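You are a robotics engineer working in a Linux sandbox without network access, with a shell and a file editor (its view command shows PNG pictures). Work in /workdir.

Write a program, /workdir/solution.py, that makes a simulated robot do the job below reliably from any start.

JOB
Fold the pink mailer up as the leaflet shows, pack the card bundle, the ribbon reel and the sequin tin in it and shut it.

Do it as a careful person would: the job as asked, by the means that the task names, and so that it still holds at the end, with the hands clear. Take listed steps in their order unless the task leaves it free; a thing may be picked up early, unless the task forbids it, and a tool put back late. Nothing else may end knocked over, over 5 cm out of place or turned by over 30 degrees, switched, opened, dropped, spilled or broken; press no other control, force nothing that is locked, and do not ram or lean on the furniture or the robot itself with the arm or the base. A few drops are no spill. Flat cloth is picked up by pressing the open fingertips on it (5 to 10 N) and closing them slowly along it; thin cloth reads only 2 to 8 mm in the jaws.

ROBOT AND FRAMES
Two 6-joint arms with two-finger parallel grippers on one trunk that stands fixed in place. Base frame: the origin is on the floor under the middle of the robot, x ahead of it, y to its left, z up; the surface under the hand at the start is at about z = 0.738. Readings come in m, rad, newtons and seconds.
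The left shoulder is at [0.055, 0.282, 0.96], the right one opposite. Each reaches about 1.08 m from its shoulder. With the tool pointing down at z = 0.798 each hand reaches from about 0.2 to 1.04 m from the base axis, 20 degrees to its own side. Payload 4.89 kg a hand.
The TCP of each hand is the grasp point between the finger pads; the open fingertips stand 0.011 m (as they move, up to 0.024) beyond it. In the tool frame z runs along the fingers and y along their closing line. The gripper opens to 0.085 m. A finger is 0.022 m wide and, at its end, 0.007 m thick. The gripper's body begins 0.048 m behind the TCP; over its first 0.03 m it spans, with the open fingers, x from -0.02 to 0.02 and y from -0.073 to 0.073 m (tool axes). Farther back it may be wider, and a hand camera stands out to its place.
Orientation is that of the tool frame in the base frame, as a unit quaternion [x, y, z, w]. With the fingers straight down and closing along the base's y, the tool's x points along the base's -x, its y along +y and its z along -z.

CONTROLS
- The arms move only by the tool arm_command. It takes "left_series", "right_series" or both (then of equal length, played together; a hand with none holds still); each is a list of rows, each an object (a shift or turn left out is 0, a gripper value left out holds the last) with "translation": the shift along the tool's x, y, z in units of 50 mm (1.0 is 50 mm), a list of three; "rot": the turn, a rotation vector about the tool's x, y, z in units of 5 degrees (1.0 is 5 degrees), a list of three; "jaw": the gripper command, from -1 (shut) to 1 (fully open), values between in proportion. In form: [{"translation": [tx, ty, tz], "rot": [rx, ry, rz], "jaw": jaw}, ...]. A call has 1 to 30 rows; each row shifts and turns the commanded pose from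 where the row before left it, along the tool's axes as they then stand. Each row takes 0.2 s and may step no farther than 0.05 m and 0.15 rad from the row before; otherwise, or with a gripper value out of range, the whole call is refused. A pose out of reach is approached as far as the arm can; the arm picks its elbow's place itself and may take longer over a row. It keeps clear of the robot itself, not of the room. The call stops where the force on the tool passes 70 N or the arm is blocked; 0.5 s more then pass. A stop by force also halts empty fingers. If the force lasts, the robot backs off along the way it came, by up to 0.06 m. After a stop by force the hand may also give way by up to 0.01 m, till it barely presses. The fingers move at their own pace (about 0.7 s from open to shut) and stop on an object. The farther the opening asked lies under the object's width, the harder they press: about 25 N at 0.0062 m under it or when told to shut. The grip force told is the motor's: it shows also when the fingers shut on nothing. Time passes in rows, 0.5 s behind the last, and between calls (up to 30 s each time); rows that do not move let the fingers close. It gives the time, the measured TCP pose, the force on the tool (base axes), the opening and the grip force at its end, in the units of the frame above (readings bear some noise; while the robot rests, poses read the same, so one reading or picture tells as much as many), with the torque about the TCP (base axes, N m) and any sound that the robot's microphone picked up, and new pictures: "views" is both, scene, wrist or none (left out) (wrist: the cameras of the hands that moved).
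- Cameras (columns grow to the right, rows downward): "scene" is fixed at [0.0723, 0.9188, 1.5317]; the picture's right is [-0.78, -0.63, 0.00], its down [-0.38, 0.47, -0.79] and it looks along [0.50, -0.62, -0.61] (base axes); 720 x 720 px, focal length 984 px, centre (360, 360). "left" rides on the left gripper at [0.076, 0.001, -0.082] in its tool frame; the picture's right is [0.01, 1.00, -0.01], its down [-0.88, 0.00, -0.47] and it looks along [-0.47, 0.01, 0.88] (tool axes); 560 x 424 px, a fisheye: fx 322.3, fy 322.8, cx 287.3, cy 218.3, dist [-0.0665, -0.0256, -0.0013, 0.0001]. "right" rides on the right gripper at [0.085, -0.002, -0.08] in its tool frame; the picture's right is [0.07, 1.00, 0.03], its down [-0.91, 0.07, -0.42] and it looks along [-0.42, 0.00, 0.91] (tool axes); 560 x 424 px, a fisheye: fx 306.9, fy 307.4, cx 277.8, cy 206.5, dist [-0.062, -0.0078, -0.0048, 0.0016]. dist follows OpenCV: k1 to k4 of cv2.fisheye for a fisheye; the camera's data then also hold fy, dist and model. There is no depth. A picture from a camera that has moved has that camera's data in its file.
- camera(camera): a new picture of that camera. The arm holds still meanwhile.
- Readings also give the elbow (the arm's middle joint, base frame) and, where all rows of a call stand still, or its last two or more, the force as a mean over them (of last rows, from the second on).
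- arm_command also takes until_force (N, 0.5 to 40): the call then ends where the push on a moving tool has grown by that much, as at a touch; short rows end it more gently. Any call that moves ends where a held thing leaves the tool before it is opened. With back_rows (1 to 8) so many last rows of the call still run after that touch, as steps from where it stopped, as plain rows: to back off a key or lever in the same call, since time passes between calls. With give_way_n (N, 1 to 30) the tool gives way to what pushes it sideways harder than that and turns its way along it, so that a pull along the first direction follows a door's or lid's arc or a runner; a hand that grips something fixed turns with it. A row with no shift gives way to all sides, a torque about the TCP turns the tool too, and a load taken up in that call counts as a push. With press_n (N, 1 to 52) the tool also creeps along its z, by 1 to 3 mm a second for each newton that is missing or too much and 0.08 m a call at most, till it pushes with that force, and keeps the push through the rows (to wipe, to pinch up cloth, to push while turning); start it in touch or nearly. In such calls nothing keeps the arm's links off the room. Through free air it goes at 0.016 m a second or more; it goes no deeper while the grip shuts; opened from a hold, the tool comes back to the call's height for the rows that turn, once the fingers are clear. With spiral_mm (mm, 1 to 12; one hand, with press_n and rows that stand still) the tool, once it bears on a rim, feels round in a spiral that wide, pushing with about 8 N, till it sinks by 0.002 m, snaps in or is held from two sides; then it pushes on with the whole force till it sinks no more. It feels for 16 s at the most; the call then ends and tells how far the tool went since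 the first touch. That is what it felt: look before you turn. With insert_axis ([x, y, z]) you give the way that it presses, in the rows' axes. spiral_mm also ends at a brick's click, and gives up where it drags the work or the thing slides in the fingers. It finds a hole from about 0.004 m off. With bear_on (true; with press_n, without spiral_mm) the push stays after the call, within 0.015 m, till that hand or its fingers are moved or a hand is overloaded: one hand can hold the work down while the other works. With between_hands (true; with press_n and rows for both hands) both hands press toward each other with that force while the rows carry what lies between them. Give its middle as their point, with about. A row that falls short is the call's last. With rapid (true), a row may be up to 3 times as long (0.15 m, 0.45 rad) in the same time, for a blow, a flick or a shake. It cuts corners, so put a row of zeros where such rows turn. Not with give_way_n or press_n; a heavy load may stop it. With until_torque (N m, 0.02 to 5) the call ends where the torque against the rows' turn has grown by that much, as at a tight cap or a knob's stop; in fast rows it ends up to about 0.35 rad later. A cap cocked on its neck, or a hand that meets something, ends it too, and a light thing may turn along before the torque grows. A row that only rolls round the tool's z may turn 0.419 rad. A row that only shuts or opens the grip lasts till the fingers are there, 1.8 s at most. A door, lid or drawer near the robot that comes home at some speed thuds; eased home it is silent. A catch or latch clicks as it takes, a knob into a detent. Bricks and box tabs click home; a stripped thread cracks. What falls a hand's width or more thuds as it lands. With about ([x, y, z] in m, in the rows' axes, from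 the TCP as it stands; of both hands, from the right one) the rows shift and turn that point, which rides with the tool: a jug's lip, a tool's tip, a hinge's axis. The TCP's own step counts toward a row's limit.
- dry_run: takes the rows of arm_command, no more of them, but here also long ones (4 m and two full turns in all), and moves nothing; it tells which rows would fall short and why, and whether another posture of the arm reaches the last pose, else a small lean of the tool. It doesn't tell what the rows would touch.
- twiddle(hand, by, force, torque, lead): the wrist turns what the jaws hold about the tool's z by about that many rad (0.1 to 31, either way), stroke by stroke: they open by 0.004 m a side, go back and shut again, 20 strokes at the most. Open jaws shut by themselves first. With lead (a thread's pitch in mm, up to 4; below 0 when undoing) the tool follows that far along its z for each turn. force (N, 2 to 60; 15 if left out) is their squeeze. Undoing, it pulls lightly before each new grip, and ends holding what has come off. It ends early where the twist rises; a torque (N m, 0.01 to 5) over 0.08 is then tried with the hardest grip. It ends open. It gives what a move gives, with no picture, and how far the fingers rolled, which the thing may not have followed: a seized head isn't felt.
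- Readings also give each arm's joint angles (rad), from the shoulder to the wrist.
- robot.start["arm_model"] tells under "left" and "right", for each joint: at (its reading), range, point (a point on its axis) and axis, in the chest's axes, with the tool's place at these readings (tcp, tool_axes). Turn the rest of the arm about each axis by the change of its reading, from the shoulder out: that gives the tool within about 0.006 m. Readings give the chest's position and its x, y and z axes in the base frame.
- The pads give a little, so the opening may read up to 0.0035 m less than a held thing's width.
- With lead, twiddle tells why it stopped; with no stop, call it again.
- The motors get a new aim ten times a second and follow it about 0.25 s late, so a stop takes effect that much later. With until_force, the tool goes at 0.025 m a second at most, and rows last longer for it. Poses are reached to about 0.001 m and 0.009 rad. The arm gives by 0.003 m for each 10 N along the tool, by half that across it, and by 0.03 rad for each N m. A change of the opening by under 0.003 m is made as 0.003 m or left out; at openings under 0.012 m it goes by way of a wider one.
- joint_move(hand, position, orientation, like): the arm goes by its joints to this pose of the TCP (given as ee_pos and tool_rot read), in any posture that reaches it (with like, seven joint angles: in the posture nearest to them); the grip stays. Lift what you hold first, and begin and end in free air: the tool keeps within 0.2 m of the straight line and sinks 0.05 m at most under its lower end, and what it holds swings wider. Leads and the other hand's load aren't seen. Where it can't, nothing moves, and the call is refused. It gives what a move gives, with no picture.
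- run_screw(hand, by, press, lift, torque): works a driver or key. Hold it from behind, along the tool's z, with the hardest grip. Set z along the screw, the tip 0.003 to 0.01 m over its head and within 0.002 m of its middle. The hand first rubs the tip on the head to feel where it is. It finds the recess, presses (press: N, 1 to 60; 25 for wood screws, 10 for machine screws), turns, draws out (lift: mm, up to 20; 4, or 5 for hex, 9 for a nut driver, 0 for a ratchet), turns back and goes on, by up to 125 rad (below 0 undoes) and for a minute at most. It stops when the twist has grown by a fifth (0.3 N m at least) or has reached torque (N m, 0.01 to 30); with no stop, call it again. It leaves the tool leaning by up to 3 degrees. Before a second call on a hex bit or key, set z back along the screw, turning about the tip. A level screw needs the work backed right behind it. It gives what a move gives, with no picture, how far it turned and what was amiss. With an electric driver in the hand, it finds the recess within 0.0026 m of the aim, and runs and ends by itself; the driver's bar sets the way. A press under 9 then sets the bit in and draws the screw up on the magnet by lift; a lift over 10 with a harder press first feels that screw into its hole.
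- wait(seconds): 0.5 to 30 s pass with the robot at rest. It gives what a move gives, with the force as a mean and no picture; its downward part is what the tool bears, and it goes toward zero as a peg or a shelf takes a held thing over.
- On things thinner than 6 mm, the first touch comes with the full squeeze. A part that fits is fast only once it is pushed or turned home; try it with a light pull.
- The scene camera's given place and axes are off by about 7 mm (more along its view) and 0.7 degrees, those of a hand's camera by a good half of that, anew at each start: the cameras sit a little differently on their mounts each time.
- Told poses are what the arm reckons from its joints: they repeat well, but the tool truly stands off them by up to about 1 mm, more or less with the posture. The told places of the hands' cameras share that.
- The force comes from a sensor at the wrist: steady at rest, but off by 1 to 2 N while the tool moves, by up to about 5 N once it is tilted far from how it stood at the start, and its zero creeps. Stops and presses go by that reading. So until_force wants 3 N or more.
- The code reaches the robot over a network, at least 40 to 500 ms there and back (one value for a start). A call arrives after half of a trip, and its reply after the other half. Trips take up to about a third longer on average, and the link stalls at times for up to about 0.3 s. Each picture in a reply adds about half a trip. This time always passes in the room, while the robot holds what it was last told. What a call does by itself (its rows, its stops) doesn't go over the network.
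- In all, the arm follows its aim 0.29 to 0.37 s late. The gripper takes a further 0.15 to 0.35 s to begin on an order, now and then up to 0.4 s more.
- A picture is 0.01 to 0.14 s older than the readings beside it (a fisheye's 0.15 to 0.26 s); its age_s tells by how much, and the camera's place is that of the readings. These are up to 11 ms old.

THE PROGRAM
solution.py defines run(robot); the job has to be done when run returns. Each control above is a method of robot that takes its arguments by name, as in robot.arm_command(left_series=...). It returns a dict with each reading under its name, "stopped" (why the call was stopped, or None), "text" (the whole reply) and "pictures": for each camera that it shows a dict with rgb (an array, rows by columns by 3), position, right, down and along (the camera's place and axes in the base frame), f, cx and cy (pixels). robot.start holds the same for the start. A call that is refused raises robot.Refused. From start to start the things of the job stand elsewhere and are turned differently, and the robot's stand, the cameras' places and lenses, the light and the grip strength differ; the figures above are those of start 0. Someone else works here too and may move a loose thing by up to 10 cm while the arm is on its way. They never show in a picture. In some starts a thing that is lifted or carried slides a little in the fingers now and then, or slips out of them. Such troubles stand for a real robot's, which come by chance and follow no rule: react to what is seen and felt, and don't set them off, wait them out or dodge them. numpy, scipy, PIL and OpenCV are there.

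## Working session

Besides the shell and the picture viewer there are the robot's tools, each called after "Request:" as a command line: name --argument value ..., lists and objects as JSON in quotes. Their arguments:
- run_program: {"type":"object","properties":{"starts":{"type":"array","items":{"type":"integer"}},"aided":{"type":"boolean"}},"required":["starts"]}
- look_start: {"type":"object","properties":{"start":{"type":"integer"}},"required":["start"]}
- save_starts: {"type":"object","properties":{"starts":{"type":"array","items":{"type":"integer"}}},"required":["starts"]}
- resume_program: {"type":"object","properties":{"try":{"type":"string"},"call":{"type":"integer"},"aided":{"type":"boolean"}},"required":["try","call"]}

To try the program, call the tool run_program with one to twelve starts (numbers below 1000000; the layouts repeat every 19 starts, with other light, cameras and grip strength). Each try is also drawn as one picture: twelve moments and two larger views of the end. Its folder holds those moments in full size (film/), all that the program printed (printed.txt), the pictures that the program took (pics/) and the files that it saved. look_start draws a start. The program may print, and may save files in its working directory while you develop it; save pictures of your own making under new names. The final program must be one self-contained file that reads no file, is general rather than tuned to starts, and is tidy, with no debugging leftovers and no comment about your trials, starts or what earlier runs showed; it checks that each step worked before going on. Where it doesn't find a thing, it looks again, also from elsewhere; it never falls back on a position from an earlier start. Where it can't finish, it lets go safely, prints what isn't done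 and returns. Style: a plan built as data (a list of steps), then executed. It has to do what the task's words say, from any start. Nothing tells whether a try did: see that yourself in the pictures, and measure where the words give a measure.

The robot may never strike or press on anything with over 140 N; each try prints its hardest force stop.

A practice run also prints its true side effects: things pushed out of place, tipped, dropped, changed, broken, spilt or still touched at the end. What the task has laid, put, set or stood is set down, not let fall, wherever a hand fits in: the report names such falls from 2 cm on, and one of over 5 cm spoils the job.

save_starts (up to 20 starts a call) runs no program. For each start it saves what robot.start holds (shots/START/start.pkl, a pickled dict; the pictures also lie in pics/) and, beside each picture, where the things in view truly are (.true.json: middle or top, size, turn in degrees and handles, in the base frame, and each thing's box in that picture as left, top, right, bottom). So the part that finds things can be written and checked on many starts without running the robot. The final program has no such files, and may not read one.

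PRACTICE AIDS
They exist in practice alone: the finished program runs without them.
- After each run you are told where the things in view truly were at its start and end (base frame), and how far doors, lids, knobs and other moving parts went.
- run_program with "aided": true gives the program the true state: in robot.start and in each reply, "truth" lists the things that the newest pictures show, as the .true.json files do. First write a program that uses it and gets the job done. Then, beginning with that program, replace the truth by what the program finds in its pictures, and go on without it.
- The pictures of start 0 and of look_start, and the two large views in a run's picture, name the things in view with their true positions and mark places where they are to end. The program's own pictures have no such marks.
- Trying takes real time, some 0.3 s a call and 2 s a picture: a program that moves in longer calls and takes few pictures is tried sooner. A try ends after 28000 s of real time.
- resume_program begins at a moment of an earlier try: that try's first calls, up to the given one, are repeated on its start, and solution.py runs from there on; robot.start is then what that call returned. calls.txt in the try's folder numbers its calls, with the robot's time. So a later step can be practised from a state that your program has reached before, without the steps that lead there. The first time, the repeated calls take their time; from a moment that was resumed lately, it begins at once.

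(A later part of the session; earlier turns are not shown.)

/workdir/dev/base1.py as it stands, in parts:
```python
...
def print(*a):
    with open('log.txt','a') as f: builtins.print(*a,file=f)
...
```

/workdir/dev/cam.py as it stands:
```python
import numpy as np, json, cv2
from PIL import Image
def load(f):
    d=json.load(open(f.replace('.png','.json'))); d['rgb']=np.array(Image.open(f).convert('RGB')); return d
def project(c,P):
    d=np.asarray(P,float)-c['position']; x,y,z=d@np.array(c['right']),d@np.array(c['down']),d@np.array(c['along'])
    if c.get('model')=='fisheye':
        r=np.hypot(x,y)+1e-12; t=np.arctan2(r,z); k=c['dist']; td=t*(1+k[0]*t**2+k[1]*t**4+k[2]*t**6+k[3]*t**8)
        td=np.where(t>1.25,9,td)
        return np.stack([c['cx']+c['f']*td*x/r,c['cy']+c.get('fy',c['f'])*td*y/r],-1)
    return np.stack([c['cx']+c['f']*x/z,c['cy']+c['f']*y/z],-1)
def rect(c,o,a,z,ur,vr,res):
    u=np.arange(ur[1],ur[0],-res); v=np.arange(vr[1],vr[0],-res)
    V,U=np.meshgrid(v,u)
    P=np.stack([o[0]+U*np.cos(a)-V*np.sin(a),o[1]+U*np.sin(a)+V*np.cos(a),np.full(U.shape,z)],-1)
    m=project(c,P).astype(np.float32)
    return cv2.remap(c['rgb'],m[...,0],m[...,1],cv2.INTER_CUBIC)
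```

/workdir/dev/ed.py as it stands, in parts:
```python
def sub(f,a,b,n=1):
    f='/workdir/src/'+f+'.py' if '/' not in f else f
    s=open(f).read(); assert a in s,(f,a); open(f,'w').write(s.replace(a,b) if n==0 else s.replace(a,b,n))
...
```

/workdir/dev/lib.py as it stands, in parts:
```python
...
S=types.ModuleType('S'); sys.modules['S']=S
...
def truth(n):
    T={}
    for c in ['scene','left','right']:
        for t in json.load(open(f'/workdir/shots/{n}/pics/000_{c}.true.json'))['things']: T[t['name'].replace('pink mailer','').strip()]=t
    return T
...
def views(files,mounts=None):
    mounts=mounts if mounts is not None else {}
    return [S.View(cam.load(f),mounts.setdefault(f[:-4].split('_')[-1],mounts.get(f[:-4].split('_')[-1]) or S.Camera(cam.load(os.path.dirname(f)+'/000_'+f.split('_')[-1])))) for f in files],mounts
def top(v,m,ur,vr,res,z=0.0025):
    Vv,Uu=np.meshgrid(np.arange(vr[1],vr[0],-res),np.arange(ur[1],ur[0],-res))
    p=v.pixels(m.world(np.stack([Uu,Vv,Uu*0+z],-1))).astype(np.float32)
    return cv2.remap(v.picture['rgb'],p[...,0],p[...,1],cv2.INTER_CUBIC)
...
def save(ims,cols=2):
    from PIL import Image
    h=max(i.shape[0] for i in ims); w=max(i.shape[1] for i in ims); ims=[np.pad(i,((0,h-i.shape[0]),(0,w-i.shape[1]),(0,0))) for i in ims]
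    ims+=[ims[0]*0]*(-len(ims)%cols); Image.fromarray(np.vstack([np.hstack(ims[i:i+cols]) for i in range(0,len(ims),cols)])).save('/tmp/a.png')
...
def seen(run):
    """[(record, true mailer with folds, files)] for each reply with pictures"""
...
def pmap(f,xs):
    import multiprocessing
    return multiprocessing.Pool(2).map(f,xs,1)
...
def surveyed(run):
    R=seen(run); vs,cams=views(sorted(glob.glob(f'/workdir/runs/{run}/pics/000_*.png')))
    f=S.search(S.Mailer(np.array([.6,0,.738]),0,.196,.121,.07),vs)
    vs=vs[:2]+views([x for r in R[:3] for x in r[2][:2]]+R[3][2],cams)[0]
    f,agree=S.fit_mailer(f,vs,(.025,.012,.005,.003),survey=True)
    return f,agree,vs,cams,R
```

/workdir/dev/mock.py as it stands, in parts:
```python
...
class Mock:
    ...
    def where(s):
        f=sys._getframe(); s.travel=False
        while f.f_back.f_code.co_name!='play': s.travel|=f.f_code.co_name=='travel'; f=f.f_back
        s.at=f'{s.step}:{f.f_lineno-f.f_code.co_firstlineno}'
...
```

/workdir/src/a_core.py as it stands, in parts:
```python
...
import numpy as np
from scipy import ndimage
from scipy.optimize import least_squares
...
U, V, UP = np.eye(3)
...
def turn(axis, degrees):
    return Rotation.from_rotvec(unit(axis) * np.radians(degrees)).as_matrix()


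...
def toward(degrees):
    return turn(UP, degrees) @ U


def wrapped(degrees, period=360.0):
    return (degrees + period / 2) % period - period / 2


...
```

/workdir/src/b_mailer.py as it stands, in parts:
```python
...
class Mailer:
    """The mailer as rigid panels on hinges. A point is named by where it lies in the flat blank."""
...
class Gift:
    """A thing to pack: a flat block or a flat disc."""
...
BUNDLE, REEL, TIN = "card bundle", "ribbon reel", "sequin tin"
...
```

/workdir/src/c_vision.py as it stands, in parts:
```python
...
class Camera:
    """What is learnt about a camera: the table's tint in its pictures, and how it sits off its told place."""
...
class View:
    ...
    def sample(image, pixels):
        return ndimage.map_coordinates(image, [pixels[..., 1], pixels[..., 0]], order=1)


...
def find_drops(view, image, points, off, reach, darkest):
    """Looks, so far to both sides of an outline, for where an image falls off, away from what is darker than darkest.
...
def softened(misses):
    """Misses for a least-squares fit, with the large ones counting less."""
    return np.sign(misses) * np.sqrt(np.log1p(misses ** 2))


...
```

```bash
cd /workdir && cat dev/build.py dev/hooks.py dev/lib.py dev/ed.py dev/t_gifts.py; cat dev/l dev/s dev/p; ls dev runs | tr '\n' ' '
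```

```text
#!/usr/bin/env python3
"""build.py final | build.py 'steps' [run call]"""
import sys,glob,os
os.chdir('/workdir')
src=''.join(open(f).read() for f in sorted(glob.glob('src/*.py')))
if sys.argv[1]!='final':
    state,n0=None,0
    if len(sys.argv)>2:
        n0=int(sys.argv[3]); state=open(glob.glob(f'runs/{sys.argv[2]}*/**/state_{n0}.txt',recursive=True)[0]).read()
    src+=f"\nTRUTH={os.environ.get('TRUTH','1')}"+open('dev/hooks.py').read()+(open('dev/extra.py').read() if os.path.exists('dev/extra.py') else '')+f"\ndef run(robot):\n    return dev_run(robot,[{sys.argv[1]}],{state!r},{n0})\n"
compile(src,'solution.py','exec'); open('solution.py','w').write(src)


# ===== development hooks =====
import builtins, time as _time, pickle as _pickle, base64 as _b64, traceback as _tb, sys as _sys
def log(*a):
    with open('log.txt','a') as f: builtins.print(*a,file=f)
class Spy:
    def __init__(s,robot,n0):
        s.r=robot; s.start=robot.start; s.Refused=robot.Refused; s.n=n0; s.T={}; s.job=None; s.old={}; s.note(robot.start); s.verbose=True; s.step=''
    def note(s,r):
        new={t['name'].replace('pink mailer','').strip():t for t in r.get('truth',[])}
        s.T.update(new)
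        if s.job and s.job.mailer:
            for w,sg in (('back',1),('front',-1)):
                ax=[s.job.mailer.axes.T@new[k]['axis'] for k in ('left '+w+' ear','right '+w+' ear') if k in new]
                if w+' wall' not in new and ax and w+' wall' in s.T:
                    a=sum(x*np.sign(x[2]+1e-9) for x in ax); s.T[w+' wall']=dict(s.T[w+' wall'],now=float(np.degrees(np.arctan2(a[2],sg*a[0])))%180 if a[2]>.05 else 0)
    def joints(s,every=False):
        ab={'front wall':'F','back wall':'B','lid':'lid','tuck flap':'tuck'}
        for sd in ('left','right'):
            for k,v in (('front ear','fe'),('back ear','be'),('outer wall','o'),('wall top','t'),('inner wall','i'),('lid wing','w')): ab[sd+' '+k]=sd[0].upper()+v
        out=[]
        for k,v in ab.items():
            if k in s.T and (abs(s.T[k]['now']-s.old.get(k,0))>=1.5 or every and abs(s.T[k]['now'])>1): out.append(f"{v}={s.T[k]['now']:.0f}"); s.old[k]=s.T[k]['now']
        if '' in s.T and s.job and s.job.mailer:
            m=s.T['']; M=s.job.mailer; d=M.local(m['centre'])*1000; st=np.array([*d,wrapped(m['yaw']+90-M.yaw),m['tilt']])
            if every or np.abs(st-s.old.get('',0)).max()>1.3: out.append(f"|box({d[0]:.0f},{d[1]:.0f},{d[2]:.0f}) y{st[3]:.0f} t{m['tilt']}"); s.old['']=st
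        return ' '.join(out)
    def __getattr__(s,name):
        f=getattr(s.r,name)
        def call(**k):
            r=f(**k); s.n+=1; s.note(r)
            if r.get('pictures'):
                with open('seen.txt','a') as g: builtins.print(_b64.b64encode(_pickle.dumps(dict(n=s.n,step=s.step,model=freeze(s.job.mailer),T=s.T,fresh=[t['name'] for t in r.get('truth',[])],open={h:r.get(h+'_opening') for h in HAND.values()}))).decode(),file=g)
            fr=_sys._getframe(1)
            while 'self' in fr.f_locals: fr=fr.f_back
            o=f"{s.n} {fr.f_code.co_name[:12]}:{fr.f_lineno-fr.f_code.co_firstlineno} "
            for sd,h in HAND.items():
                if (h+'_series' in k or name=='wait') and s.job and s.job.mailer:
                    A=s.job.mailer.axes; F=A.T@r[h+'_ft_force']; e=A.T@(r[h+'_ee_pos']-s.job.arms.aim[sd].at)*1000
                    o+=f"{h[0]}"+(f" F({F[0]:.0f},{F[1]:.0f},{F[2]:.0f})" if np.abs(F).max()>1.8 else '')+(f" e({e[0]:.0f},{e[1]:.0f},{e[2]:.0f})" if np.abs(e).max()>1.5 else '')+(f" o{r[h+'_opening']*1000:.1f}" if r[h+'_opening']>0.0002 else '')+"; "
                elif s.job and s.job.mailer and name!='camera' and np.abs(r[h+'_ft_force']).max()>6:
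                    A=s.job.mailer.axes; F=A.T@r[h+'_ft_force']; d=A.T@np.subtract(r[h+'_ee_pos'],s.job.arms.reply[h+'_ee_pos'])*1000
                    if np.abs(F-s.old.get(h,0)).max()>2.5 or np.abs(d).max()>1: o+=f"[{h[0]} F({F[0]:.0f},{F[1]:.0f},{F[2]:.0f})"+(f" d({d[0]:.0f},{d[1]:.0f},{d[2]:.0f})" if np.abs(d).max()>1 else '')+"] "; s.old[h]=F
            extra=[l for l in r['text'].split('\n') if l and not l.startswith(('time','left_','right_','chest','left joints','right joints')) and 'picture' not in l and 'camera' not in l]
            extra=['touch' if 'as much as was asked' in e else 'LEFT-TOOL' if 'left the tool' in e else e[:130] for e in extra]
            if s.verbose or [e for e in extra if e!='touch']: log(o+s.joints(),*extra)
            return r
        return call
def true_mailer(job,dims=None):
    T=job.arms.robot.T; m=T['']; a=m['yaw']+90
    for p,q,add in (('right outer wall','left outer wall',-90),):
        if p in T and q in T:
            b=heading(np.subtract(T[q]['pivot'],T[p]['pivot']))+add
            if abs(wrapped(b-a))<1: a+=wrapped(b-a)/2
    o=np.array(m['centre'])-[0,0,0.0013]
    if job.mailer is None:
        H=2*np.linalg.norm(np.subtract(T['back wall']['centre'],T['back wall']['pivot']))
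        for sd in ('left','right'):
            if sd+' wall top' in T and sd+' outer wall' in T: H=np.linalg.norm(np.subtract(T[sd+' wall top']['pivot'],T[sd+' outer wall']['pivot']))+0.0005
        job.mailer=Mailer(o,a,m['size'][0],m['size'][1],H)
    else: job.mailer.origin=o; job.mailer.yaw=a
def snap(job,*cams):
    for c in cams or ('scene',): job.arms.robot.camera(camera=c)
def true_gifts(job):
    for k in (BUNDLE,REEL,TIN):
        t=job.arms.robot.T.get(k)
        if t: job.gifts[k]=Gift(k,np.add(t['centre'],[0,0,t['size'][2]/2]),*t['size'][:2],t['yaw'] if k==BUNDLE else None)
NAMES={FRONT:'front wall',BACK:'back wall',LID:'lid',TUCK:'tuck flap',**{(k,sd):h+' '+n for sd,h in HAND.items() for k,n in (('front ear','front ear'),('back ear','back ear'),('outer','outer wall'),('rim','wall top'),('inner','inner wall'),('wing','lid wing'))}}
def use_truth():
    def t_locate(job,*a,**k):
        true_mailer(job); T=job.arms.robot.T
        for p in (FRONT,BACK,LID,TUCK):
            if NAMES[p] in T and (p in job.mailer.folds or abs(T[NAMES[p]]['now'])>3): job.mailer.folds[p]=T[NAMES[p]]['now']
    def t_look(job,name):
        old=dict(job.gifts); true_gifts(job); job.gifts={**old,name:job.gifts[name]}; return job.gifts[name]
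    globals().update(locate=t_locate,look_at_gift=t_look)
def gift_log(job):
    T=job.arms.robot.T
    return ' '.join(f"{k[:4]}{np.round(job.mailer.local(T[k]['centre'])*1000).astype(int).tolist()}t{T[k].get('tilt')}" for k in (BUNDLE,REEL,TIN) if k in T and job.mailer and abs(job.mailer.local(T[k]['centre'])[1])<.15)
def P(a,b=None): return [s[1:] for s in PLAN[a:b]]
def dev_run(robot,steps,state=None,n0=0,verbose=True):
    spy=Spy(robot,n0); spy.verbose=verbose; job=Job(Arms(spy)); spy.job=job; t0=_time.time()
    if TRUTH: use_truth()
    if state:
        d=_pickle.loads(_b64.b64decode(state)); job.arms.aim={k:Pose(*v) for k,v in d.pop('aim').items()}; job.arms.home={k:Pose(*v) for k,v in d.pop('home').items()}
        spy.T={**d.pop('T'),**spy.T}
        for k,v in d.items(): setattr(job,k,thaw(v))
    for step in steps:
        spy.step=step[0].__name__+str(step[1:]); log('==',step[0].__name__,*step[1:],f"t={job.arms.reply['time']:.0f} call={spy.n}",spy.joints(True),gift_log(job))
        try: step[0](job,*step[1:])
        except Exception as e:
            log('FAILED',repr(e) if isinstance(e,Failed) else _tb.format_exc()); snap(job,'scene','left','right'); break
        save_state(job)
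    log('== end',f"t={job.arms.reply['time']:.0f} real={_time.time()-t0:.0f} call={spy.n}",spy.joints(True),gift_log(job))
    return job
def save_state(job):
    spy=job.arms.robot; d={k:freeze(v) for k,v in vars(job).items() if k!='arms'}; d['T']=spy.T
    for a in ('aim','home'): d[a]={k:tuple(v) for k,v in getattr(job.arms,a).items()}
    open(f'state_{spy.n}.txt','w').write(_b64.b64encode(_pickle.dumps(d)).decode())
def freeze(v):
    if hasattr(v,'__dataclass_fields__'): return ('@',type(v).__name__,{k:freeze(x) for k,x in vars(v).items()})
    if isinstance(v,dict): return {k:freeze(x) for k,x in v.items()}
    if isinstance(v,list): return [freeze(x) for x in v]
    return v
def thaw(v):
    if isinstance(v,tuple) and len(v)==3 and isinstance(v[0],str) and v[0]=='@': return globals()[v[1]](**{k:thaw(x) for k,x in v[2].items()})
    if isinstance(v,dict): return {k:thaw(x) for k,x in v.items()}
    if isinstance(v,list): return [thaw(x) for x in v]
    return v
import os; os.environ["OPENBLAS_NUM_THREADS"]="1"
import sys,glob,json,types,pickle,numpy as np,cv2
sys.path.insert(0,'/workdir/dev')
import cam
S=types.ModuleType('S'); sys.modules['S']=S
exec(compile(''.join(open(f).read() for f in sorted(glob.glob('/workdir/src/*.py'))),'src','exec'),S.__dict__)
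def truth(n):
    T={}
    for c in ['scene','left','right']:
        for t in json.load(open(f'/workdir/shots/{n}/pics/000_{c}.true.json'))['things']: T[t['name'].replace('pink mailer','').strip()]=t
    return T
def true_mailer(n):
    T={}
    for k in (n%19,n%19+19,n): T.update(truth(k))
    m=T['']; a=m['yaw']+90
    for p,q in (('right wall top','left wall top'),('right outer wall','left outer wall')):
        if p in T and q in T: a=S.heading(np.subtract(T[q]['pivot'],T[p]['pivot']))-90; break
    H=2*np.linalg.norm(np.subtract(T['back wall']['centre'],T['back wall']['pivot']))
    Hs=[np.linalg.norm(np.subtract(T[sd+' wall top']['pivot'],T[sd+' outer wall']['pivot']))+0.0005 for sd in ('left','right') if sd+' wall top' in T and sd+' outer wall' in T]
    return S.Mailer(np.array(m['centre'])-[0,0,.0013],a,m['size'][0],m['size'][1],np.mean(Hs) if Hs else H)
def views(files,mounts=None):
    mounts=mounts if mounts is not None else {}
    return [S.View(cam.load(f),mounts.setdefault(f[:-4].split('_')[-1],mounts.get(f[:-4].split('_')[-1]) or S.Camera(cam.load(os.path.dirname(f)+'/000_'+f.split('_')[-1])))) for f in files],mounts
def top(v,m,ur,vr,res,z=0.0025):
    Vv,Uu=np.meshgrid(np.arange(vr[1],vr[0],-res),np.arange(ur[1],ur[0],-res))
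    p=v.pixels(m.world(np.stack([Uu,Vv,Uu*0+z],-1))).astype(np.float32)
    return cv2.remap(v.picture['rgb'],p[...,0],p[...,1],cv2.INTER_CUBIC)
def draw(v,m,k=2):
    im=cv2.resize(v.picture['rgb'],None,fx=k,fy=k,interpolation=cv2.INTER_CUBIC)
    for p in S.PANELS:
        o=m.world(m.folded(p,m.outline(p))); o=np.concatenate([np.linspace(a,b,8) for a,b in zip(o,np.roll(o,-1,0))])
        cv2.polylines(im,[(((v.pixels(o)+.5)*k-.5)*8).astype(np.int32)],True,(0,0,255),1,cv2.LINE_AA,3)
    for q in S.match_edges(m,v,.004)[1]: cv2.circle(im,tuple(int(x) for x in (q+.5)*k),1,(0,255,0),-1)
    return im
def save(ims,cols=2):
    from PIL import Image
    h=max(i.shape[0] for i in ims); w=max(i.shape[1] for i in ims); ims=[np.pad(i,((0,h-i.shape[0]),(0,w-i.shape[1]),(0,0))) for i in ims]
    ims+=[ims[0]*0]*(-len(ims)%cols); Image.fromarray(np.vstack([np.hstack(ims[i:i+cols]) for i in range(0,len(ims),cols)])).save('/tmp/a.png')
def diff(f,m): return f"d={np.round(m.local(f.origin)*1000,1)} yaw={f.yaw-m.yaw:.2f} LWH={np.round(1000*np.array([f.length-m.length,f.width-m.width,f.height-m.height]),1)}"
import base64,os
def seen(run):
    """[(record, true mailer with folds, files)] for each reply with pictures"""
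    d=glob.glob(f'/workdir/runs/{run}')[0]; out=[]; ids=sorted({f.split('_')[0] for f in os.listdir(d+'/pics')},key=int)
    names={S.FRONT:'front wall',S.BACK:'back wall',S.LID:'lid',S.TUCK:'tuck flap',**{(k,sd):h+' '+n for sd,h in S.HAND.items() for k,n in (('front ear','front ear'),('back ear','back ear'),('outer','outer wall'),('rim','wall top'),('inner','inner wall'),('wing','lid wing'))}}
    for i,l in enumerate(open(d+'/seen.txt')):
        r=pickle.loads(base64.b64decode(l)); T=r['T']; n=int(d.split('start')[1])%19; m=true_mailer(n); t=T['']; a=t['yaw']+90
        if 'right outer wall' in T and 'left outer wall' in T:
            b=S.heading(np.subtract(T['left outer wall']['pivot'],T['right outer wall']['pivot']))-90
            if abs(S.wrapped(b-a))<1: a+=S.wrapped(b-a)/2
        m.length,m.width=t['size'][:2]
        m.origin=np.array(t['centre'])-[0,0,.0013]; m.yaw=a; m.folds={p:T[k]['now'] for p,k in names.items() if k in T}
        out.append((r,m,sorted(glob.glob(f'{d}/pics/{ids[i+1]}_*.png'))))
    return out
if os.path.exists('/tmp/a.png'): os.remove('/tmp/a.png')
np.set_printoptions(suppress=True,linewidth=200)
def pmap(f,xs):
    return multiprocessing.Pool(2).map(f,xs,1)
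def errs(f,m): return [*(m.local(f.origin)*1000),S.wrapped(f.yaw-m.yaw),*(1000*np.array([f.length-m.length,f.width-m.width,f.height-m.height]))]
def surveyed(run):
    R=seen(run); vs,cams=views(sorted(glob.glob(f'/workdir/runs/{run}/pics/000_*.png')))
    f=S.search(S.Mailer(np.array([.6,0,.738]),0,.196,.121,.07),vs)
    vs=vs[:2]+views([x for r in R[:3] for x in r[2][:2]]+R[3][2],cams)[0]
    f,agree=S.fit_mailer(f,vs,(.025,.012,.005,.003),survey=True)
    return f,agree,vs,cams,R
def sub(f,a,b,n=1):
    f='/workdir/src/'+f+'.py' if '/' not in f else f
    s=open(f).read(); assert a in s,(f,a); open(f,'w').write(s.replace(a,b) if n==0 else s.replace(a,b,n))
def between(f,a,b,new):
    """replace from the start of a up to (not including) b; b=None: to the end"""
    f='/workdir/src/'+f+'.py' if '/' not in f else f
    s=open(f).read(); i=s.index(a); j=s.index(b,i+1) if b else len(s); open(f,'w').write(s[:i]+new+s[j:])
import sys,time; sys.path.insert(0,'/workdir/dev')
from lib import *
N=(S.BUNDLE,S.REEL,S.TIN)
def err(g,t): return [*np.round((g.top-t['centre'])[:2]*1000,1).tolist(),*([round(S.wrapped(g.yaw-t['yaw'],180)),round(1000*(g.length-t['size'][0]),1)] if g.yaw is not None else []),round(1000*(g.width-t['size'][1]),1)]
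def one(run):
    f,agree,vs,cams,R=surveyed(run); z=f.origin[2]+.023; t=time.time()
    G=S.spot_gifts(N,vs,np.array([.2,-.6,z]),np.array([1.1,.6,z])); T={**truth(int(run.split('start')[1])%19),**R[3][0]['T']}
    out=f'{run} {time.time()-t:.0f}s '+' '.join(f"{np.round(err(g,T[k])[:-1-(k==S.BUNDLE)])} {g.score:.2f}/{g.second:.2f}" for k,g in G.items())
    for r,m,files in R:
        if len(files)==1:
            v=views(files,cams)[0]; k=r['step'][6:-3]; g=S.spot_gifts([k],v,G[k].top-[.13,.13,0],G[k].top+.13)[k]; h=S.fit_gift(g,v[0],(.008,.004,.002),.003)
            out+=f"\n   {k} {np.round(err(g,r['T'][k])[:-1])} {g.score:.2f}/{g.second:.2f} fit {np.array(err(h,r['T'][k]))} n={h.n}"
    return out
print('\n'.join(pmap(one,sys.argv[1:] or [os.path.basename(d) for d in sorted(glob.glob('runs/04[46]_*'))]+['050_start20'])))
#!/bin/bash
# l [start] [grep pattern] : log of the newest run of that start
d=$(ls -d /workdir/runs/*_start${1:-*} | tail -1); echo $d; grep -E "${2:-.}" $(find $d -name log.txt)
#!/bin/bash
# s [n]: last n lines of each log of the newest run
r=$(ls /workdir/runs | tail -1 | cut -d_ -f1); for d in $(ls -dv /workdir/runs/${r}_*); do echo "# $(basename $d)"; tail -${1:-3} $(find $d -name log.txt) | cut -c1-260; done
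#!/bin/bash
d=$(ls -d /workdir/runs/* | tail -1); /workdir/dev/m.py /tmp/a.png 3 ${2:-424} $(ls $d/pics/*.png | tail -${1:-3})
dev: base0.py base1.py body.py build.py cam.py e1.py ed.py geo.py hooks.py l lib.py m.py mock.py mockpatch.py p plot.py s t_gifts.py t_locate.py t_shape.py t_survey.py  runs: 002_start4 003_start0 004_start0 005_start0 006_start0 007_start0 008_start0 009_start0 010_start0 012_start0 013_start0 014_start0 015_start0 016_start0 017_start0 018_start0 019_start0 020_start0 021_start0 022_start0 023_start0 024_start0 025_start0 026_start0 027_start0 028_start0 029_start0 030_start0 031_start0 032_start0 033_start0 034_start0 035_start0 036_start0 037_start0 037_start1 037_start2 037_start3 037_start4 037_start5 037_start6 037_start7 037_start8 037_start9 038_start0 039_start0 040_start0 041_start0 042_start0 043_start0 044_start0 044_start11 044_start14 044_start6 045_start14 046_start20 046_start25 046_start26 046_start29 046_start32 046_start33 047_start26 048_start26 049_start20 049_start25 049_start29 049_start33 050_start20 050_start29 051_start29 
```

```bash
cd /workdir && sed -i "s/if len(files)==1:/if len(files)==1 and r['step'].startswith('pack'):/" dev/t_gifts.py && time python3 dev/t_gifts.py
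```

```text
044_start0 7s [-2. -1.  7.] 1.18/0.70 [-3.  1.] 1.12/0.86 [-9.  8.] 1.17/0.44
   card bundle [-2. -1.  7.  4.] 0.97/0.01 fit [-2.4 -1.1  0.  -1.8 -0.3] n=52
   ribbon reel [23. -5.] 0.88/0.71 fit [24.   1.3  5.4] n=9
   sequin tin [1. 2.] 1.18/0.15 fit [-1.4  0.   0.5] n=60
044_start11 7s [ 3.  3. -2.] 1.17/0.60 [ 0. -1.] 1.07/0.81 [-3.  8.] 1.17/0.66
   card bundle [-1. -5. -2. -3.] 1.10/0.02 fit [-0.8  0.1  0.  -2.  -1.1] n=52
   ribbon reel [2. 1.] 1.01/0.61 fit [0.1 0.2 0.9] n=60
   sequin tin [-1.  4.] 1.18/0.19 fit [-1.  -0.2  0.1] n=60
044_start14 7s [-2.  2.  6.] 1.17/0.59 [-1. -4.] 1.09/0.92 [-11.   6.] 1.16/0.88
044_start6 7s [1. 2. 7.] 1.13/0.51 [0. 0.] 1.11/1.04 [-4.  2.] 1.19/0.62
046_start20 7s [-1. -2. -4.] 1.11/0.50 [-1.  0.] 1.11/0.90 [1. 7.] 1.18/1.01
046_start25 7s [-1.  0.  7.] 0.76/0.36 [0. 0.] 1.11/1.02 [-6.  4.] 1.18/0.39
046_start26 6s [-4.  1. -3.] 1.16/0.65 [-2.  0.] 1.09/0.87 [-14.   3.] 1.17/0.33
046_start29 6s [-2.  4.  4.] 1.00/0.64 [0. 2.] 1.10/0.81 [-2.  7.] 1.17/0.78
046_start32 6s [ 0.  2. -3.] 1.17/0.58 [0. 2.] 1.10/0.85 [0. 6.] 1.16/0.46
046_start33 6s [0. 2. 6.] 1.16/0.68 [-1.  0.] 0.96/0.83 [-7.  6.] 1.17/0.76
050_start20 6s [-1. -2. -4.] 1.10/0.51 [-1.  0.] 1.11/0.90 [1. 7.] 1.18/1.01
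   card bundle [ 3.  0. -4.  6.] 0.63/0.00 fit [-0.6  4.1 -7.   6.7  7.1] n=29
   ribbon reel [-1. -2.] 1.02/0.98 fit [-0.5 -0.5  0.8] n=57
   sequin tin [-8. -1.] 1.10/0.16 fit [-0.6 -0.5  0.4] n=60
real	1m15.083s
user	2m12.941s
sys	0m3.661s
```

```bash
cd /workdir && cat > /tmp/v.py <<'E'
import sys; sys.path.insert(0,'/workdir/dev')
from lib import *
ims=[]
for run in ('044_start0','044_start11','050_start20'):
    for r,m,files in seen(run):
        if len(files)==1 and r['step'].startswith('pack'): ims.append(cam.load(files[0])['rgb'])
save(ims,3)
E
python3 /tmp/v.py
```

```text
(no output)
```

View /tmp/a.png

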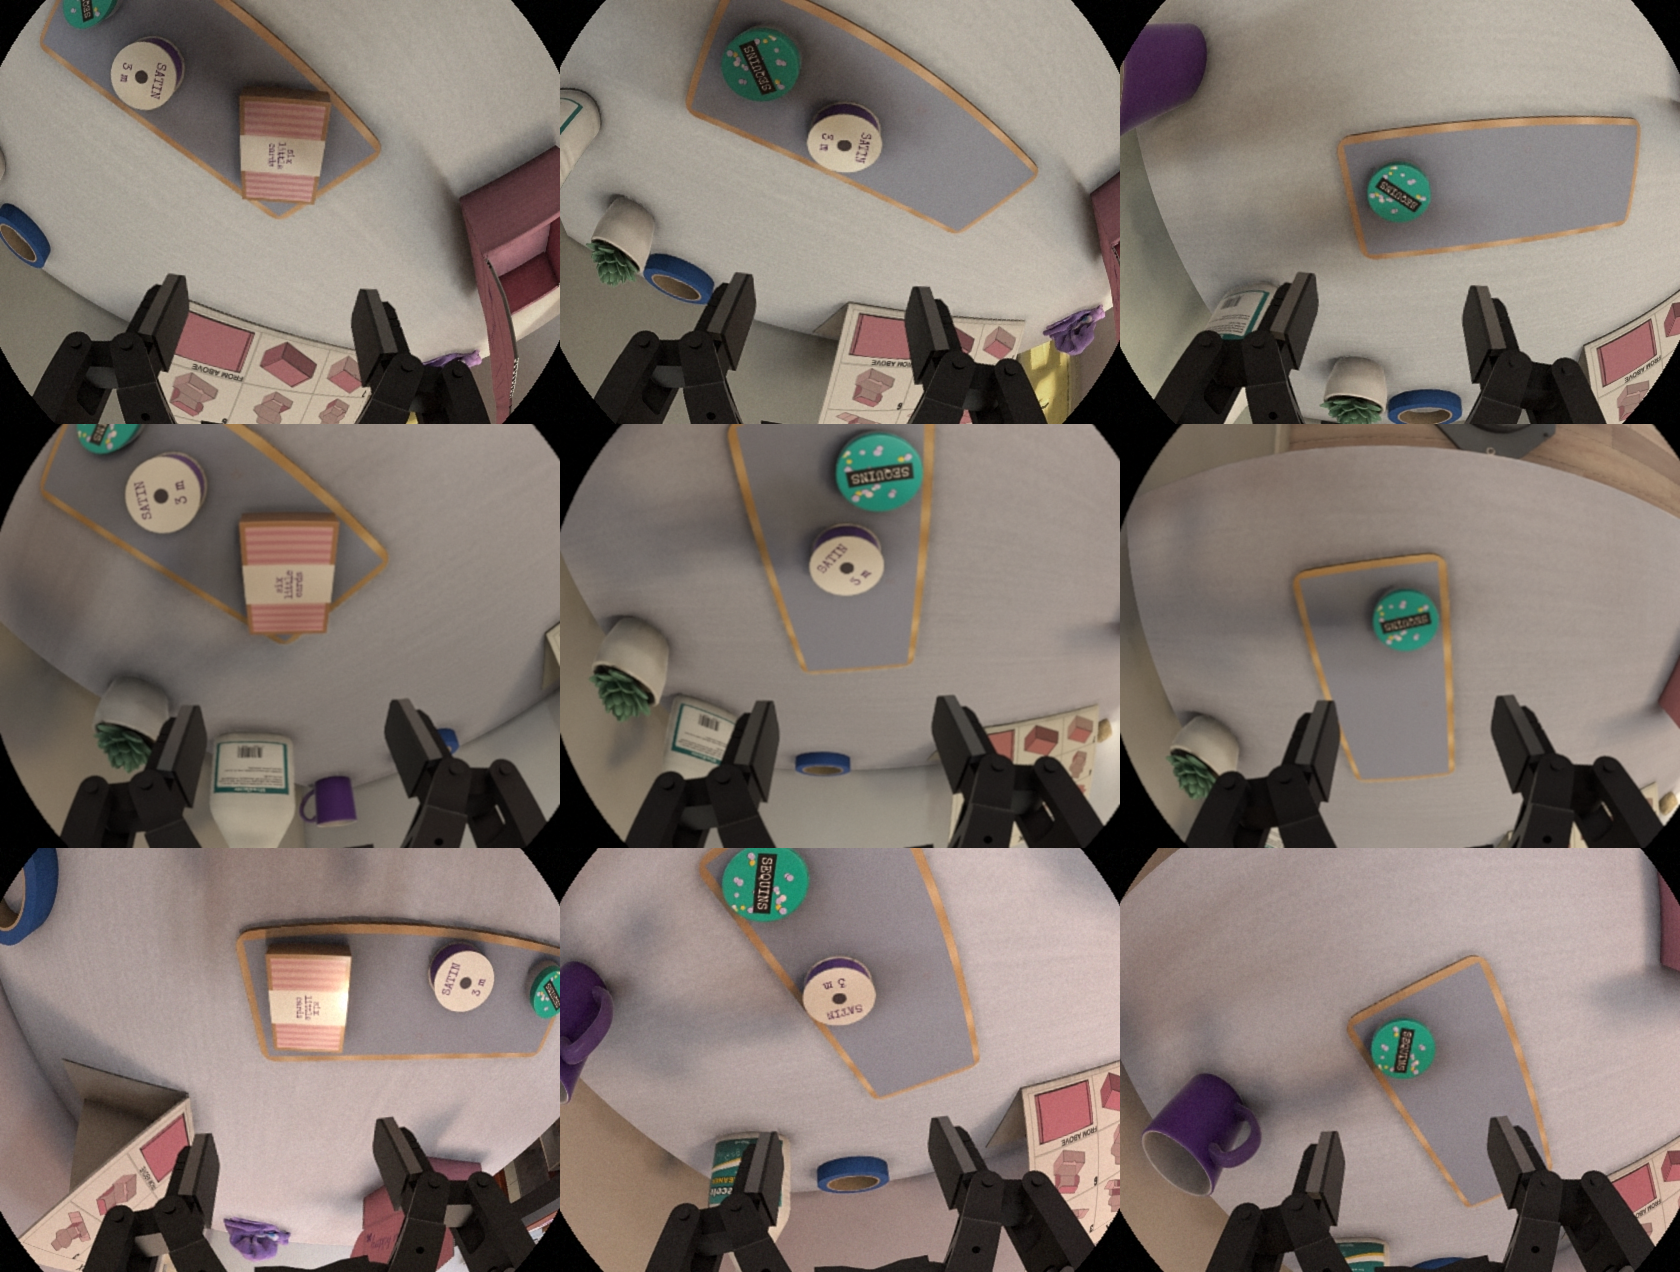

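```bash
cd /workdir && cat > dev/giftset.py <<'E'
import sys; sys.path.insert(0,'/workdir/dev')
from lib import *
def one(run):
    f,agree,vs,cams,R=surveyed(run)
    T={**truth(int(run.split('start')[1])%19),**R[3][0]['T']}
    close=[(r['step'][6:-3],files[0],r['T']) for r,m,files in R if len(files)==1 and r['step'].startswith('pack')]
    files=sorted(glob.glob(f'/workdir/runs/{run}/pics/000_*.png'))[:2]+[x for r in R[:3] for x in r[2][:2]]+R[3][2]
    return dict(run=run,m=vars(f),cams={k:vars(c) for k,c in cams.items()},files=files,T=T,close=close)
if __name__=='__main__':
    old=pickle.load(open('/workdir/dev/giftset.pkl','rb')) if os.path.exists('/workdir/dev/giftset.pkl') else []
    pickle.dump(old+pmap(one,[r for r in sys.argv[1:] if r not in [o['run'] for o in old]]),open('/workdir/dev/giftset.pkl','wb'))
E
python3 dev/giftset.py $(cd runs; ls -d 044_* 046_* 050_start20)
cat >> dev/lib.py <<'E'
def giftset():
    D=pickle.load(open('/workdir/dev/giftset.pkl','rb'))
    for d in D:
        d['m']=S.Mailer(**d['m'])
        for k,v in d['cams'].items(): c=S.Camera.__new__(S.Camera); vars(c).update(v); d['cams'][k]=c
    return D
E
cat > /tmp/v.py <<'E'
import sys; sys.path.insert(0,'/workdir/dev')
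from lib import *
rows=[]
for d in giftset()[:10]:
    vs=views(d['files'],d['cams'])[0]; row=[]
    for k in (S.REEL,S.BUNDLE):
        t=d['T'][k]; c=np.add(t['centre'],[0,0,t['size'][2]/2])
        for v,f in zip(vs,d['files']):
            if 'left' in f: continue
            m=S.Mailer(c,t['yaw'],0,0,0); row.append(top(v,m,(-.06,.06),(-.06,.06),.001,0))
    rows+=row
save(rows,12)
E
python3 /tmp/v.py
```

```text
(no output)
```

View /tmp/a.png

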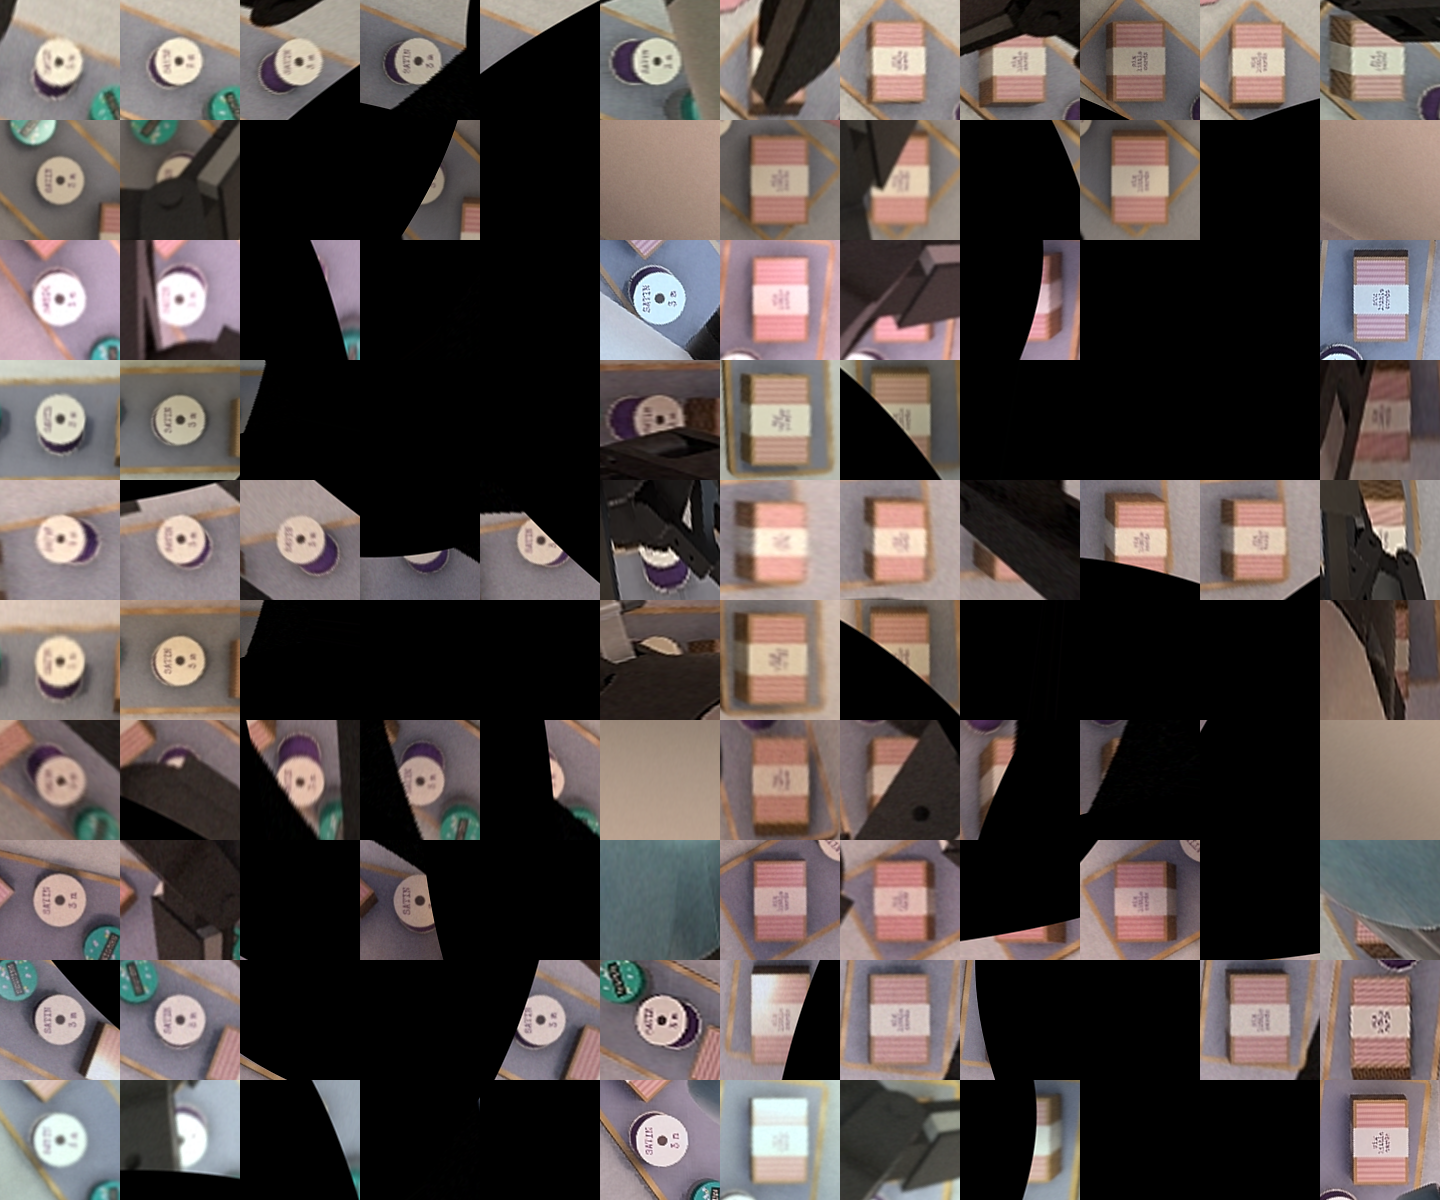

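```bash
cd /workdir && cat > src/c_visiongifts.py <<'E'


CELL = 0.002    # the grid on which the table is searched for gifts
USUAL_SIZE = {BUNDLE: (0.085, 0.055), REEL: (0.05, 0.05), TIN: (0.046, 0.046)}


def features(name, yaw):
    """How a gift looks from above: (map, weights of the cells round its middle, mean that the map has there)."""
    x, y = np.mgrid[-30:31, -30:31] * CELL
    radius, (along, across) = np.hypot(x, y), np.tensordot(turn(UP, -yaw)[:2, :2], [x, y], 1)
    strip, frame = abs(across) < 0.02, abs(np.maximum(abs(along) - 0.05, abs(across) - 0.035)) < 0.003
    radial, lengthwise = np.exp(-2j * np.arctan2(y, x)), np.exp(-2j * np.radians(yaw))
    return {
        TIN: [("teal", radius < 0.02, 0.7), ("not teal", abs(radius - 0.033) < 0.004, 0.8),
              ("edges", (abs(radius - 0.023) < 0.002) * radial, 0.7)],
        REEL: [("dark", radius < 0.003, 1), ("pale", abs(radius - 0.014) < 0.006, 0.85),
               ("edges", (abs(radius - 0.005) < 0.0015) * radial, 0.8), ("edges", (abs(radius - 0.025) < 0.002) * radial, 0.7)],
        BUNDLE: [("pink", strip & (abs(along - 0.028) < 0.008), 0.9), ("pink", strip & (abs(along + 0.028) < 0.008), 0.9),
                 ("pale", strip & (abs(along) < 0.011), 0.85), ("not pink", frame, 0.8),
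                 ("edges", (abs(abs(across) - 0.027) < 0.002) * (abs(along) < 0.036) * -lengthwise, 0.7)],
    }[name]


def feature_maps(view, grid):
    """The colours at the points of a level grid, and its edges as complex numbers with twice their normals' angles."""
    pixels = view.pixels(grid)
    red, green, blue, light = (view.sample(image, pixels) for image in (view.red, view.green, view.blue, view.light))
    shade = cv2.blur(cv2.dilate(green, np.ones((9, 9))), (5, 5)) - green
    teal, pink = (red < -0.25) & (abs(blue) < 0.22), (red > 0.1) & (red + blue > 0.05) & (blue < red) & (light > BLACK)
    pale = (abs(red) < 0.16) & (abs(blue + 0.1) < 0.15) & (shade < 0.3) & (light > 0.5)
    slopes = np.array([np.dot(np.dstack(np.gradient(image)), (1, 1j)) ** 2 for image in (green, 2 * red, 2 * blue)])
    return {"teal": teal, "not teal": ~teal, "pink": pink, "not pink": ~pink, "pale": pale, "dark": shade > 0.35,
            "edges": slopes.sum(axis=0) / (abs(slopes).sum(axis=0) + 0.001)}


def likeness(maps, name, yaw):
    """How much each cell looks like a gift's middle, from 0 to about 1."""
    return np.prod([np.clip(signal.fftconvolve(maps[kind], weights[::-1, ::-1] / abs(weights).sum(), "same").real / mean, 0, 1.1)
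                    for kind, weights, mean in features(name, yaw)], axis=0)


def spot_gifts(names, views, middle, reach):
    """Those of the named gifts that the views show with their tops level with a point and within reach of it."""
    grid = middle + np.dstack(np.mgrid[-reach:reach:CELL, -reach:reach:CELL, :1])
    maps, gifts = [feature_maps(view, grid) for view in views], {}
    for name in names:
        yaws = range(0, 180, 15) if name == BUNDLE else [None]
        each = np.array([[cv2.blur(cv2.dilate(likeness(seen, name, yaw or 0), np.ones((3, 3))), (3, 3)) for yaw in yaws]
                         for seen in maps], np.float32)
        scores = each.max(axis=0) + 0.1 * each.sum(axis=0)
        turned, row, column = np.unravel_index(scores.argmax(), scores.shape)
        gifts[name] = Gift(name, grid[row, column], *USUAL_SIZE[name], yaws[turned])
        gifts[name].each=each[:,turned,row,column]; gifts[name].score = scores.max(); scores[:, max(0,row-20):row+20, max(0,column-20):column+20] = 0; gifts[name].second = scores.max()
    return gifts


def gift_outline(gift):
    """Points on the edge of a disc's top, or of the bundle's pink panes, and the way off it at each."""
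    if gift.yaw is None:
        off = np.array([toward(angle) for angle in range(0, 360, 6)])
        return gift.top + off * gift.width / 2, off
    half = np.array([gift.length / 2 - 0.003, gift.width / 2 - 0.003, 0])
    quarter = [((1, share, 0), U) for share in np.linspace(0.1, 0.8, 7)] + [((share, 1, 0), V) for share in np.linspace(0.5, 0.9, 8)]
    points, off = np.concatenate([np.array(quarter) * (*signs, 0) for signs in product((-1, 1), repeat=2)]).swapaxes(0, 1)
    return gift.top + points * half @ turn(UP, gift.yaw).T, off @ turn(UP, gift.yaw).T


def fit_gift(gift, view, reaches, doubt):
    """Moves a gift, and changes its size by about doubt, till its outline matches a view. Gives None if it does not."""
    image = view.green / 2 + {BUNDLE: view.blue, REEL: -view.blue, TIN: -view.red}[gift.name]

    def built(changes):
        x, y, yaw, length, width = changes * (0.01, 0.01, 15, 1.5 * doubt, doubt)
        return replace(gift, top=gift.top + (x, y, 0), length=gift.length + length, width=gift.width + width,
                       yaw=None if gift.yaw is None else gift.yaw + yaw)

    def misses(changes, found, pixels, normals):
        return ((view.pixels(gift_outline(built(changes))[0][found]) - pixels) * normals).sum(axis=1)

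    def costs(changes, match, blur):
        return np.concatenate([softened(misses(changes, *match) / blur), changes])

    changes = np.zeros(5)
    for reach in reaches:
        match = find_drops(view, image, *gift_outline(built(changes)), reach, 0)
        changes = least_squares(costs, changes, args=(match, 600 * reach), max_nfev=20).x
    gift=built(changes); changes*=0; gift.n=(abs(misses(changes, *match)) < 2).sum()
    return gift
E
sed -i 's/^from scipy import ndimage$/from scipy import ndimage, signal/' src/a_core.py
cat > dev/t_gifts.py <<'E'
import sys,time; sys.path.insert(0,'/workdir/dev')
from lib import *
N=(S.BUNDLE,S.REEL,S.TIN)
def err(g,t): return [*np.round((g.top-t['centre'])[:2]*1000,1).tolist(),*([round(S.wrapped(g.yaw-t['yaw'],180)),round(1000*(g.length-t['size'][0]),1)] if g.yaw is not None else []),round(1000*(g.width-t['size'][1]),1)]
D=giftset()
def one(i):
    d=D[i]; vs=views(d['files'],d['cams'])[0]; z=d['m'].origin[2]+.023; t=time.time(); T=d['T']
    G=S.spot_gifts(N,vs,np.array([.65,0,z]),.48)
    out=f"{d['run']} {time.time()-t:.0f}s "+' '.join(f"{np.round(err(g,T[k])[:-1-(k==S.BUNDLE)])} {g.score:.2f}/{g.second:.2f}" for k,g in G.items())
    for k,file,T in d['close']:
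        v=views([file],d['cams'])[0]; g=S.spot_gifts([k],v,G[k].top,.15)[k]; h=S.fit_gift(g,v[0],(.008,.004,.002),.003)
        out+=f"\n   {k} {np.round(err(g,T[k])[:-1])} {g.score:.2f}/{g.second:.2f} fit {np.array(err(h,T[k]))} n={h.n}"
    return out
print('\n'.join(pmap(one,[i for i,d in enumerate(D) if d['run'].startswith(tuple(sys.argv[1:]) or '')])))
E
python3 dev/t_gifts.py
```

```text
044_start0 7s [-4. -1.  7.] 2.48/0.84 [-3.  1.] 2.09/0.13 [-3.  2.] 2.08/0.26
   card bundle [-2. -1.  7.  4.] 1.34/0.02 fit [-2.4 -1.1  0.  -1.2 -0.2] n=60
   ribbon reel [-3. -1.] 1.02/0.01 fit [-3.2 -0.7  0.3] n=54
   sequin tin [-1.  2.] 1.36/0.03 fit [-1.4  0.   0.5] n=60
044_start11 7s [-1. -1. -2.] 2.46/0.45 [ 0. -1.] 1.67/0.16 [1. 4.] 2.15/0.63
   card bundle [-1.  1. -2. -3.] 1.65/0.03 fit [-0.7 -0.   0.  -1.6 -1.1] n=60
   ribbon reel [0. 1.] 1.44/0.02 fit [0.1 0.3 0.9] n=60
   sequin tin [-1.  2.] 1.32/0.01 fit [-1.  -0.2  0.1] n=60
044_start14 7s [-2.  0.  6.] 2.40/0.93 [-3.  0.] 1.92/0.20 [-5.  2.] 1.99/0.79
044_start6 7s [1. 2. 7.] 2.01/0.28 [0. 0.] 2.03/0.14 [0. 0.] 2.42/0.38
046_start20 7s [-1.  0. -4.] 2.49/0.57 [-1.  0.] 1.99/0.07 [1. 3.] 2.10/0.70
046_start25 7s [ 1. -2.  7.] 1.42/0.28 [0. 0.] 2.01/0.11 [-2.  2.] 2.16/0.27
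046_start26 6s [-2.  1. -3.] 2.16/0.53 [0. 0.] 1.92/0.18 [-8.  1.] 2.01/0.07
046_start29 6s [2. 4. 4.] 2.25/0.32 [0. 2.] 1.91/0.16 [2. 3.] 2.00/0.39
046_start32 6s [ 2.  2. -3.] 2.18/0.44 [0. 0.] 2.16/0.25 [0. 2.] 2.09/0.74
046_start33 6s [0. 0. 6.] 2.25/1.68 [-1.  0.] 1.80/0.17 [-5.  2.] 2.10/0.69
050_start20 5s [-1.  0. -4.] 2.47/0.60 [-1.  0.] 2.00/0.08 [1. 3.] 2.10/0.70
   card bundle [ 1.  0. -4.  6.] 1.45/0.00 fit [-1.6  1.2  0.  10.5  2.6] n=51
   ribbon reel [-1.  0.] 1.32/0.01 fit [-0.5 -0.5  0.8] n=57
   sequin tin [-2. -1.] 1.09/0.00 fit [-0.6 -0.5  0.4] n=60
```

```bash
cd /workdir && python3 - <<'E'
import sys; sys.path.insert(0,'dev')
from ed import *
sub('c_visiongifts','''                 ("edges", (abs(abs(across) - 0.027) < 0.002) * (abs(along) < 0.036) * -lengthwise, 0.7)],''','''                 ("edges", (abs(abs(across) - 0.027) < 0.002) * (abs(along) < 0.036) * -lengthwise, 0.7),
                 ("edges", (abs(abs(along) - 0.041) < 0.004) * strip * lengthwise, 0.6)],''')
sub('c_visiongifts','''    return np.prod([np.clip(signal.fftconvolve(maps[kind], weights[::-1, ::-1] / abs(weights).sum(), "same").real / mean, 0, 1.1)
                    for kind, weights, mean in features(name, yaw)], axis=0)''','''    shares = [signal.fftconvolve(maps[kind], weights[::-1, ::-1] / abs(weights).sum(), "same").real / mean
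              for kind, weights, mean in features(name, yaw)]
    return np.prod(np.interp(shares, (0.3, 1, 1.5), (0, 1, 1.05)), axis=0)''')
sub('c_visiongifts','gifts[name].second = scores.max()','gifts[name].second = scores.max(); t,r,c=np.unravel_index(scores.argmax(), scores.shape); gifts[name].where=(grid[r,c],yaws[t],each[:,t,r,c])')
sub('/workdir/dev/t_gifts.py',"    for k,file,T in","    for k,g in G.items():\n        if g.second>.6: out+=f'\\n  {k} {g.top.round(2)} {g.each.round(1)} false {g.where[0].round(2)} {g.where[2].round(1)}'; save([top(vs[g.where[2].argmax()],S.Mailer(g.where[0],g.where[1] or 0,0,0,0),(-.15,.15),(-.15,.15),.001,0)],1)\n    for k,file,T in")
E
python3 dev/t_gifts.py
```

```text
044_start0 8s [-4. -1.  7.] 1.72/0.13 [-3.  3.] 1.66/0.00 [-3.  2.] 1.69/0.01
   card bundle [-4. -3.  7.  4.] 0.96/0.00 fit [-2.4 -1.1  0.  -1.2 -0.2] n=60
   ribbon reel [-3. -1.] 0.85/0.00 fit [-3.2 -0.7  0.3] n=54
   sequin tin [-1.  0.] 1.17/0.00 fit [-1.4  0.   0.5] n=60
044_start11 8s [-1.  1. -2.] 1.70/0.05 [ 0. -1.] 1.33/0.00 [-1.  4.] 1.74/0.33
   card bundle [-3.  1. -2. -3.] 1.22/0.00 fit [-0.7 -0.   0.  -1.6 -1.1] n=60
   ribbon reel [0. 1.] 1.14/0.00 fit [0.1 0.3 0.9] n=60
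   sequin tin [-3.  2.] 1.14/0.00 fit [-1.  -0.2  0.1] n=60
044_start14 8s [-2.  0.  6.] 1.63/0.21 [-1.  0.] 1.52/0.02 [-5.  2.] 1.62/0.57
044_start6 8s [1. 0. 7.] 1.05/0.01 [0. 0.] 1.62/0.01 [0. 0.] 1.97/0.19
046_start20 8s [-1.  0. -4.] 1.84/0.15 [-1.  0.] 1.56/0.00 [1. 3.] 1.71/0.43
046_start25 8s [ 1. -2.  7.] 0.88/0.00 [0. 0.] 1.61/0.00 [-2.  2.] 1.73/0.06
046_start26 8s [-2.  1. -3.] 1.45/0.11 [0. 0.] 1.53/0.00 [-8.  3.] 1.61/0.00
046_start29 8s [2. 2. 4.] 1.61/0.00 [0. 2.] 1.51/0.01 [2. 3.] 1.59/0.11
046_start32 8s [ 0.  2. -3.] 1.51/0.00 [0. 0.] 1.73/0.07 [-2.  2.] 1.71/0.53
046_start33 8s [0. 2. 6.] 1.52/0.20 [-1.  0.] 1.41/0.03 [-5.  2.] 1.69/0.43
050_start20 8s [-1.  0. -4.] 1.84/0.14 [-1.  0.] 1.57/0.00 [1. 3.] 1.71/0.44
   card bundle [ 1.  0. -4.  6.] 1.11/0.00 fit [-1.6  1.2  0.  10.5  2.6] n=51
   ribbon reel [-1.  0.] 1.12/0.00 fit [-0.5 -0.5  0.8] n=57
   sequin tin [-4. -1.] 0.95/0.00 fit [-0.6 -0.5  0.4] n=60
```

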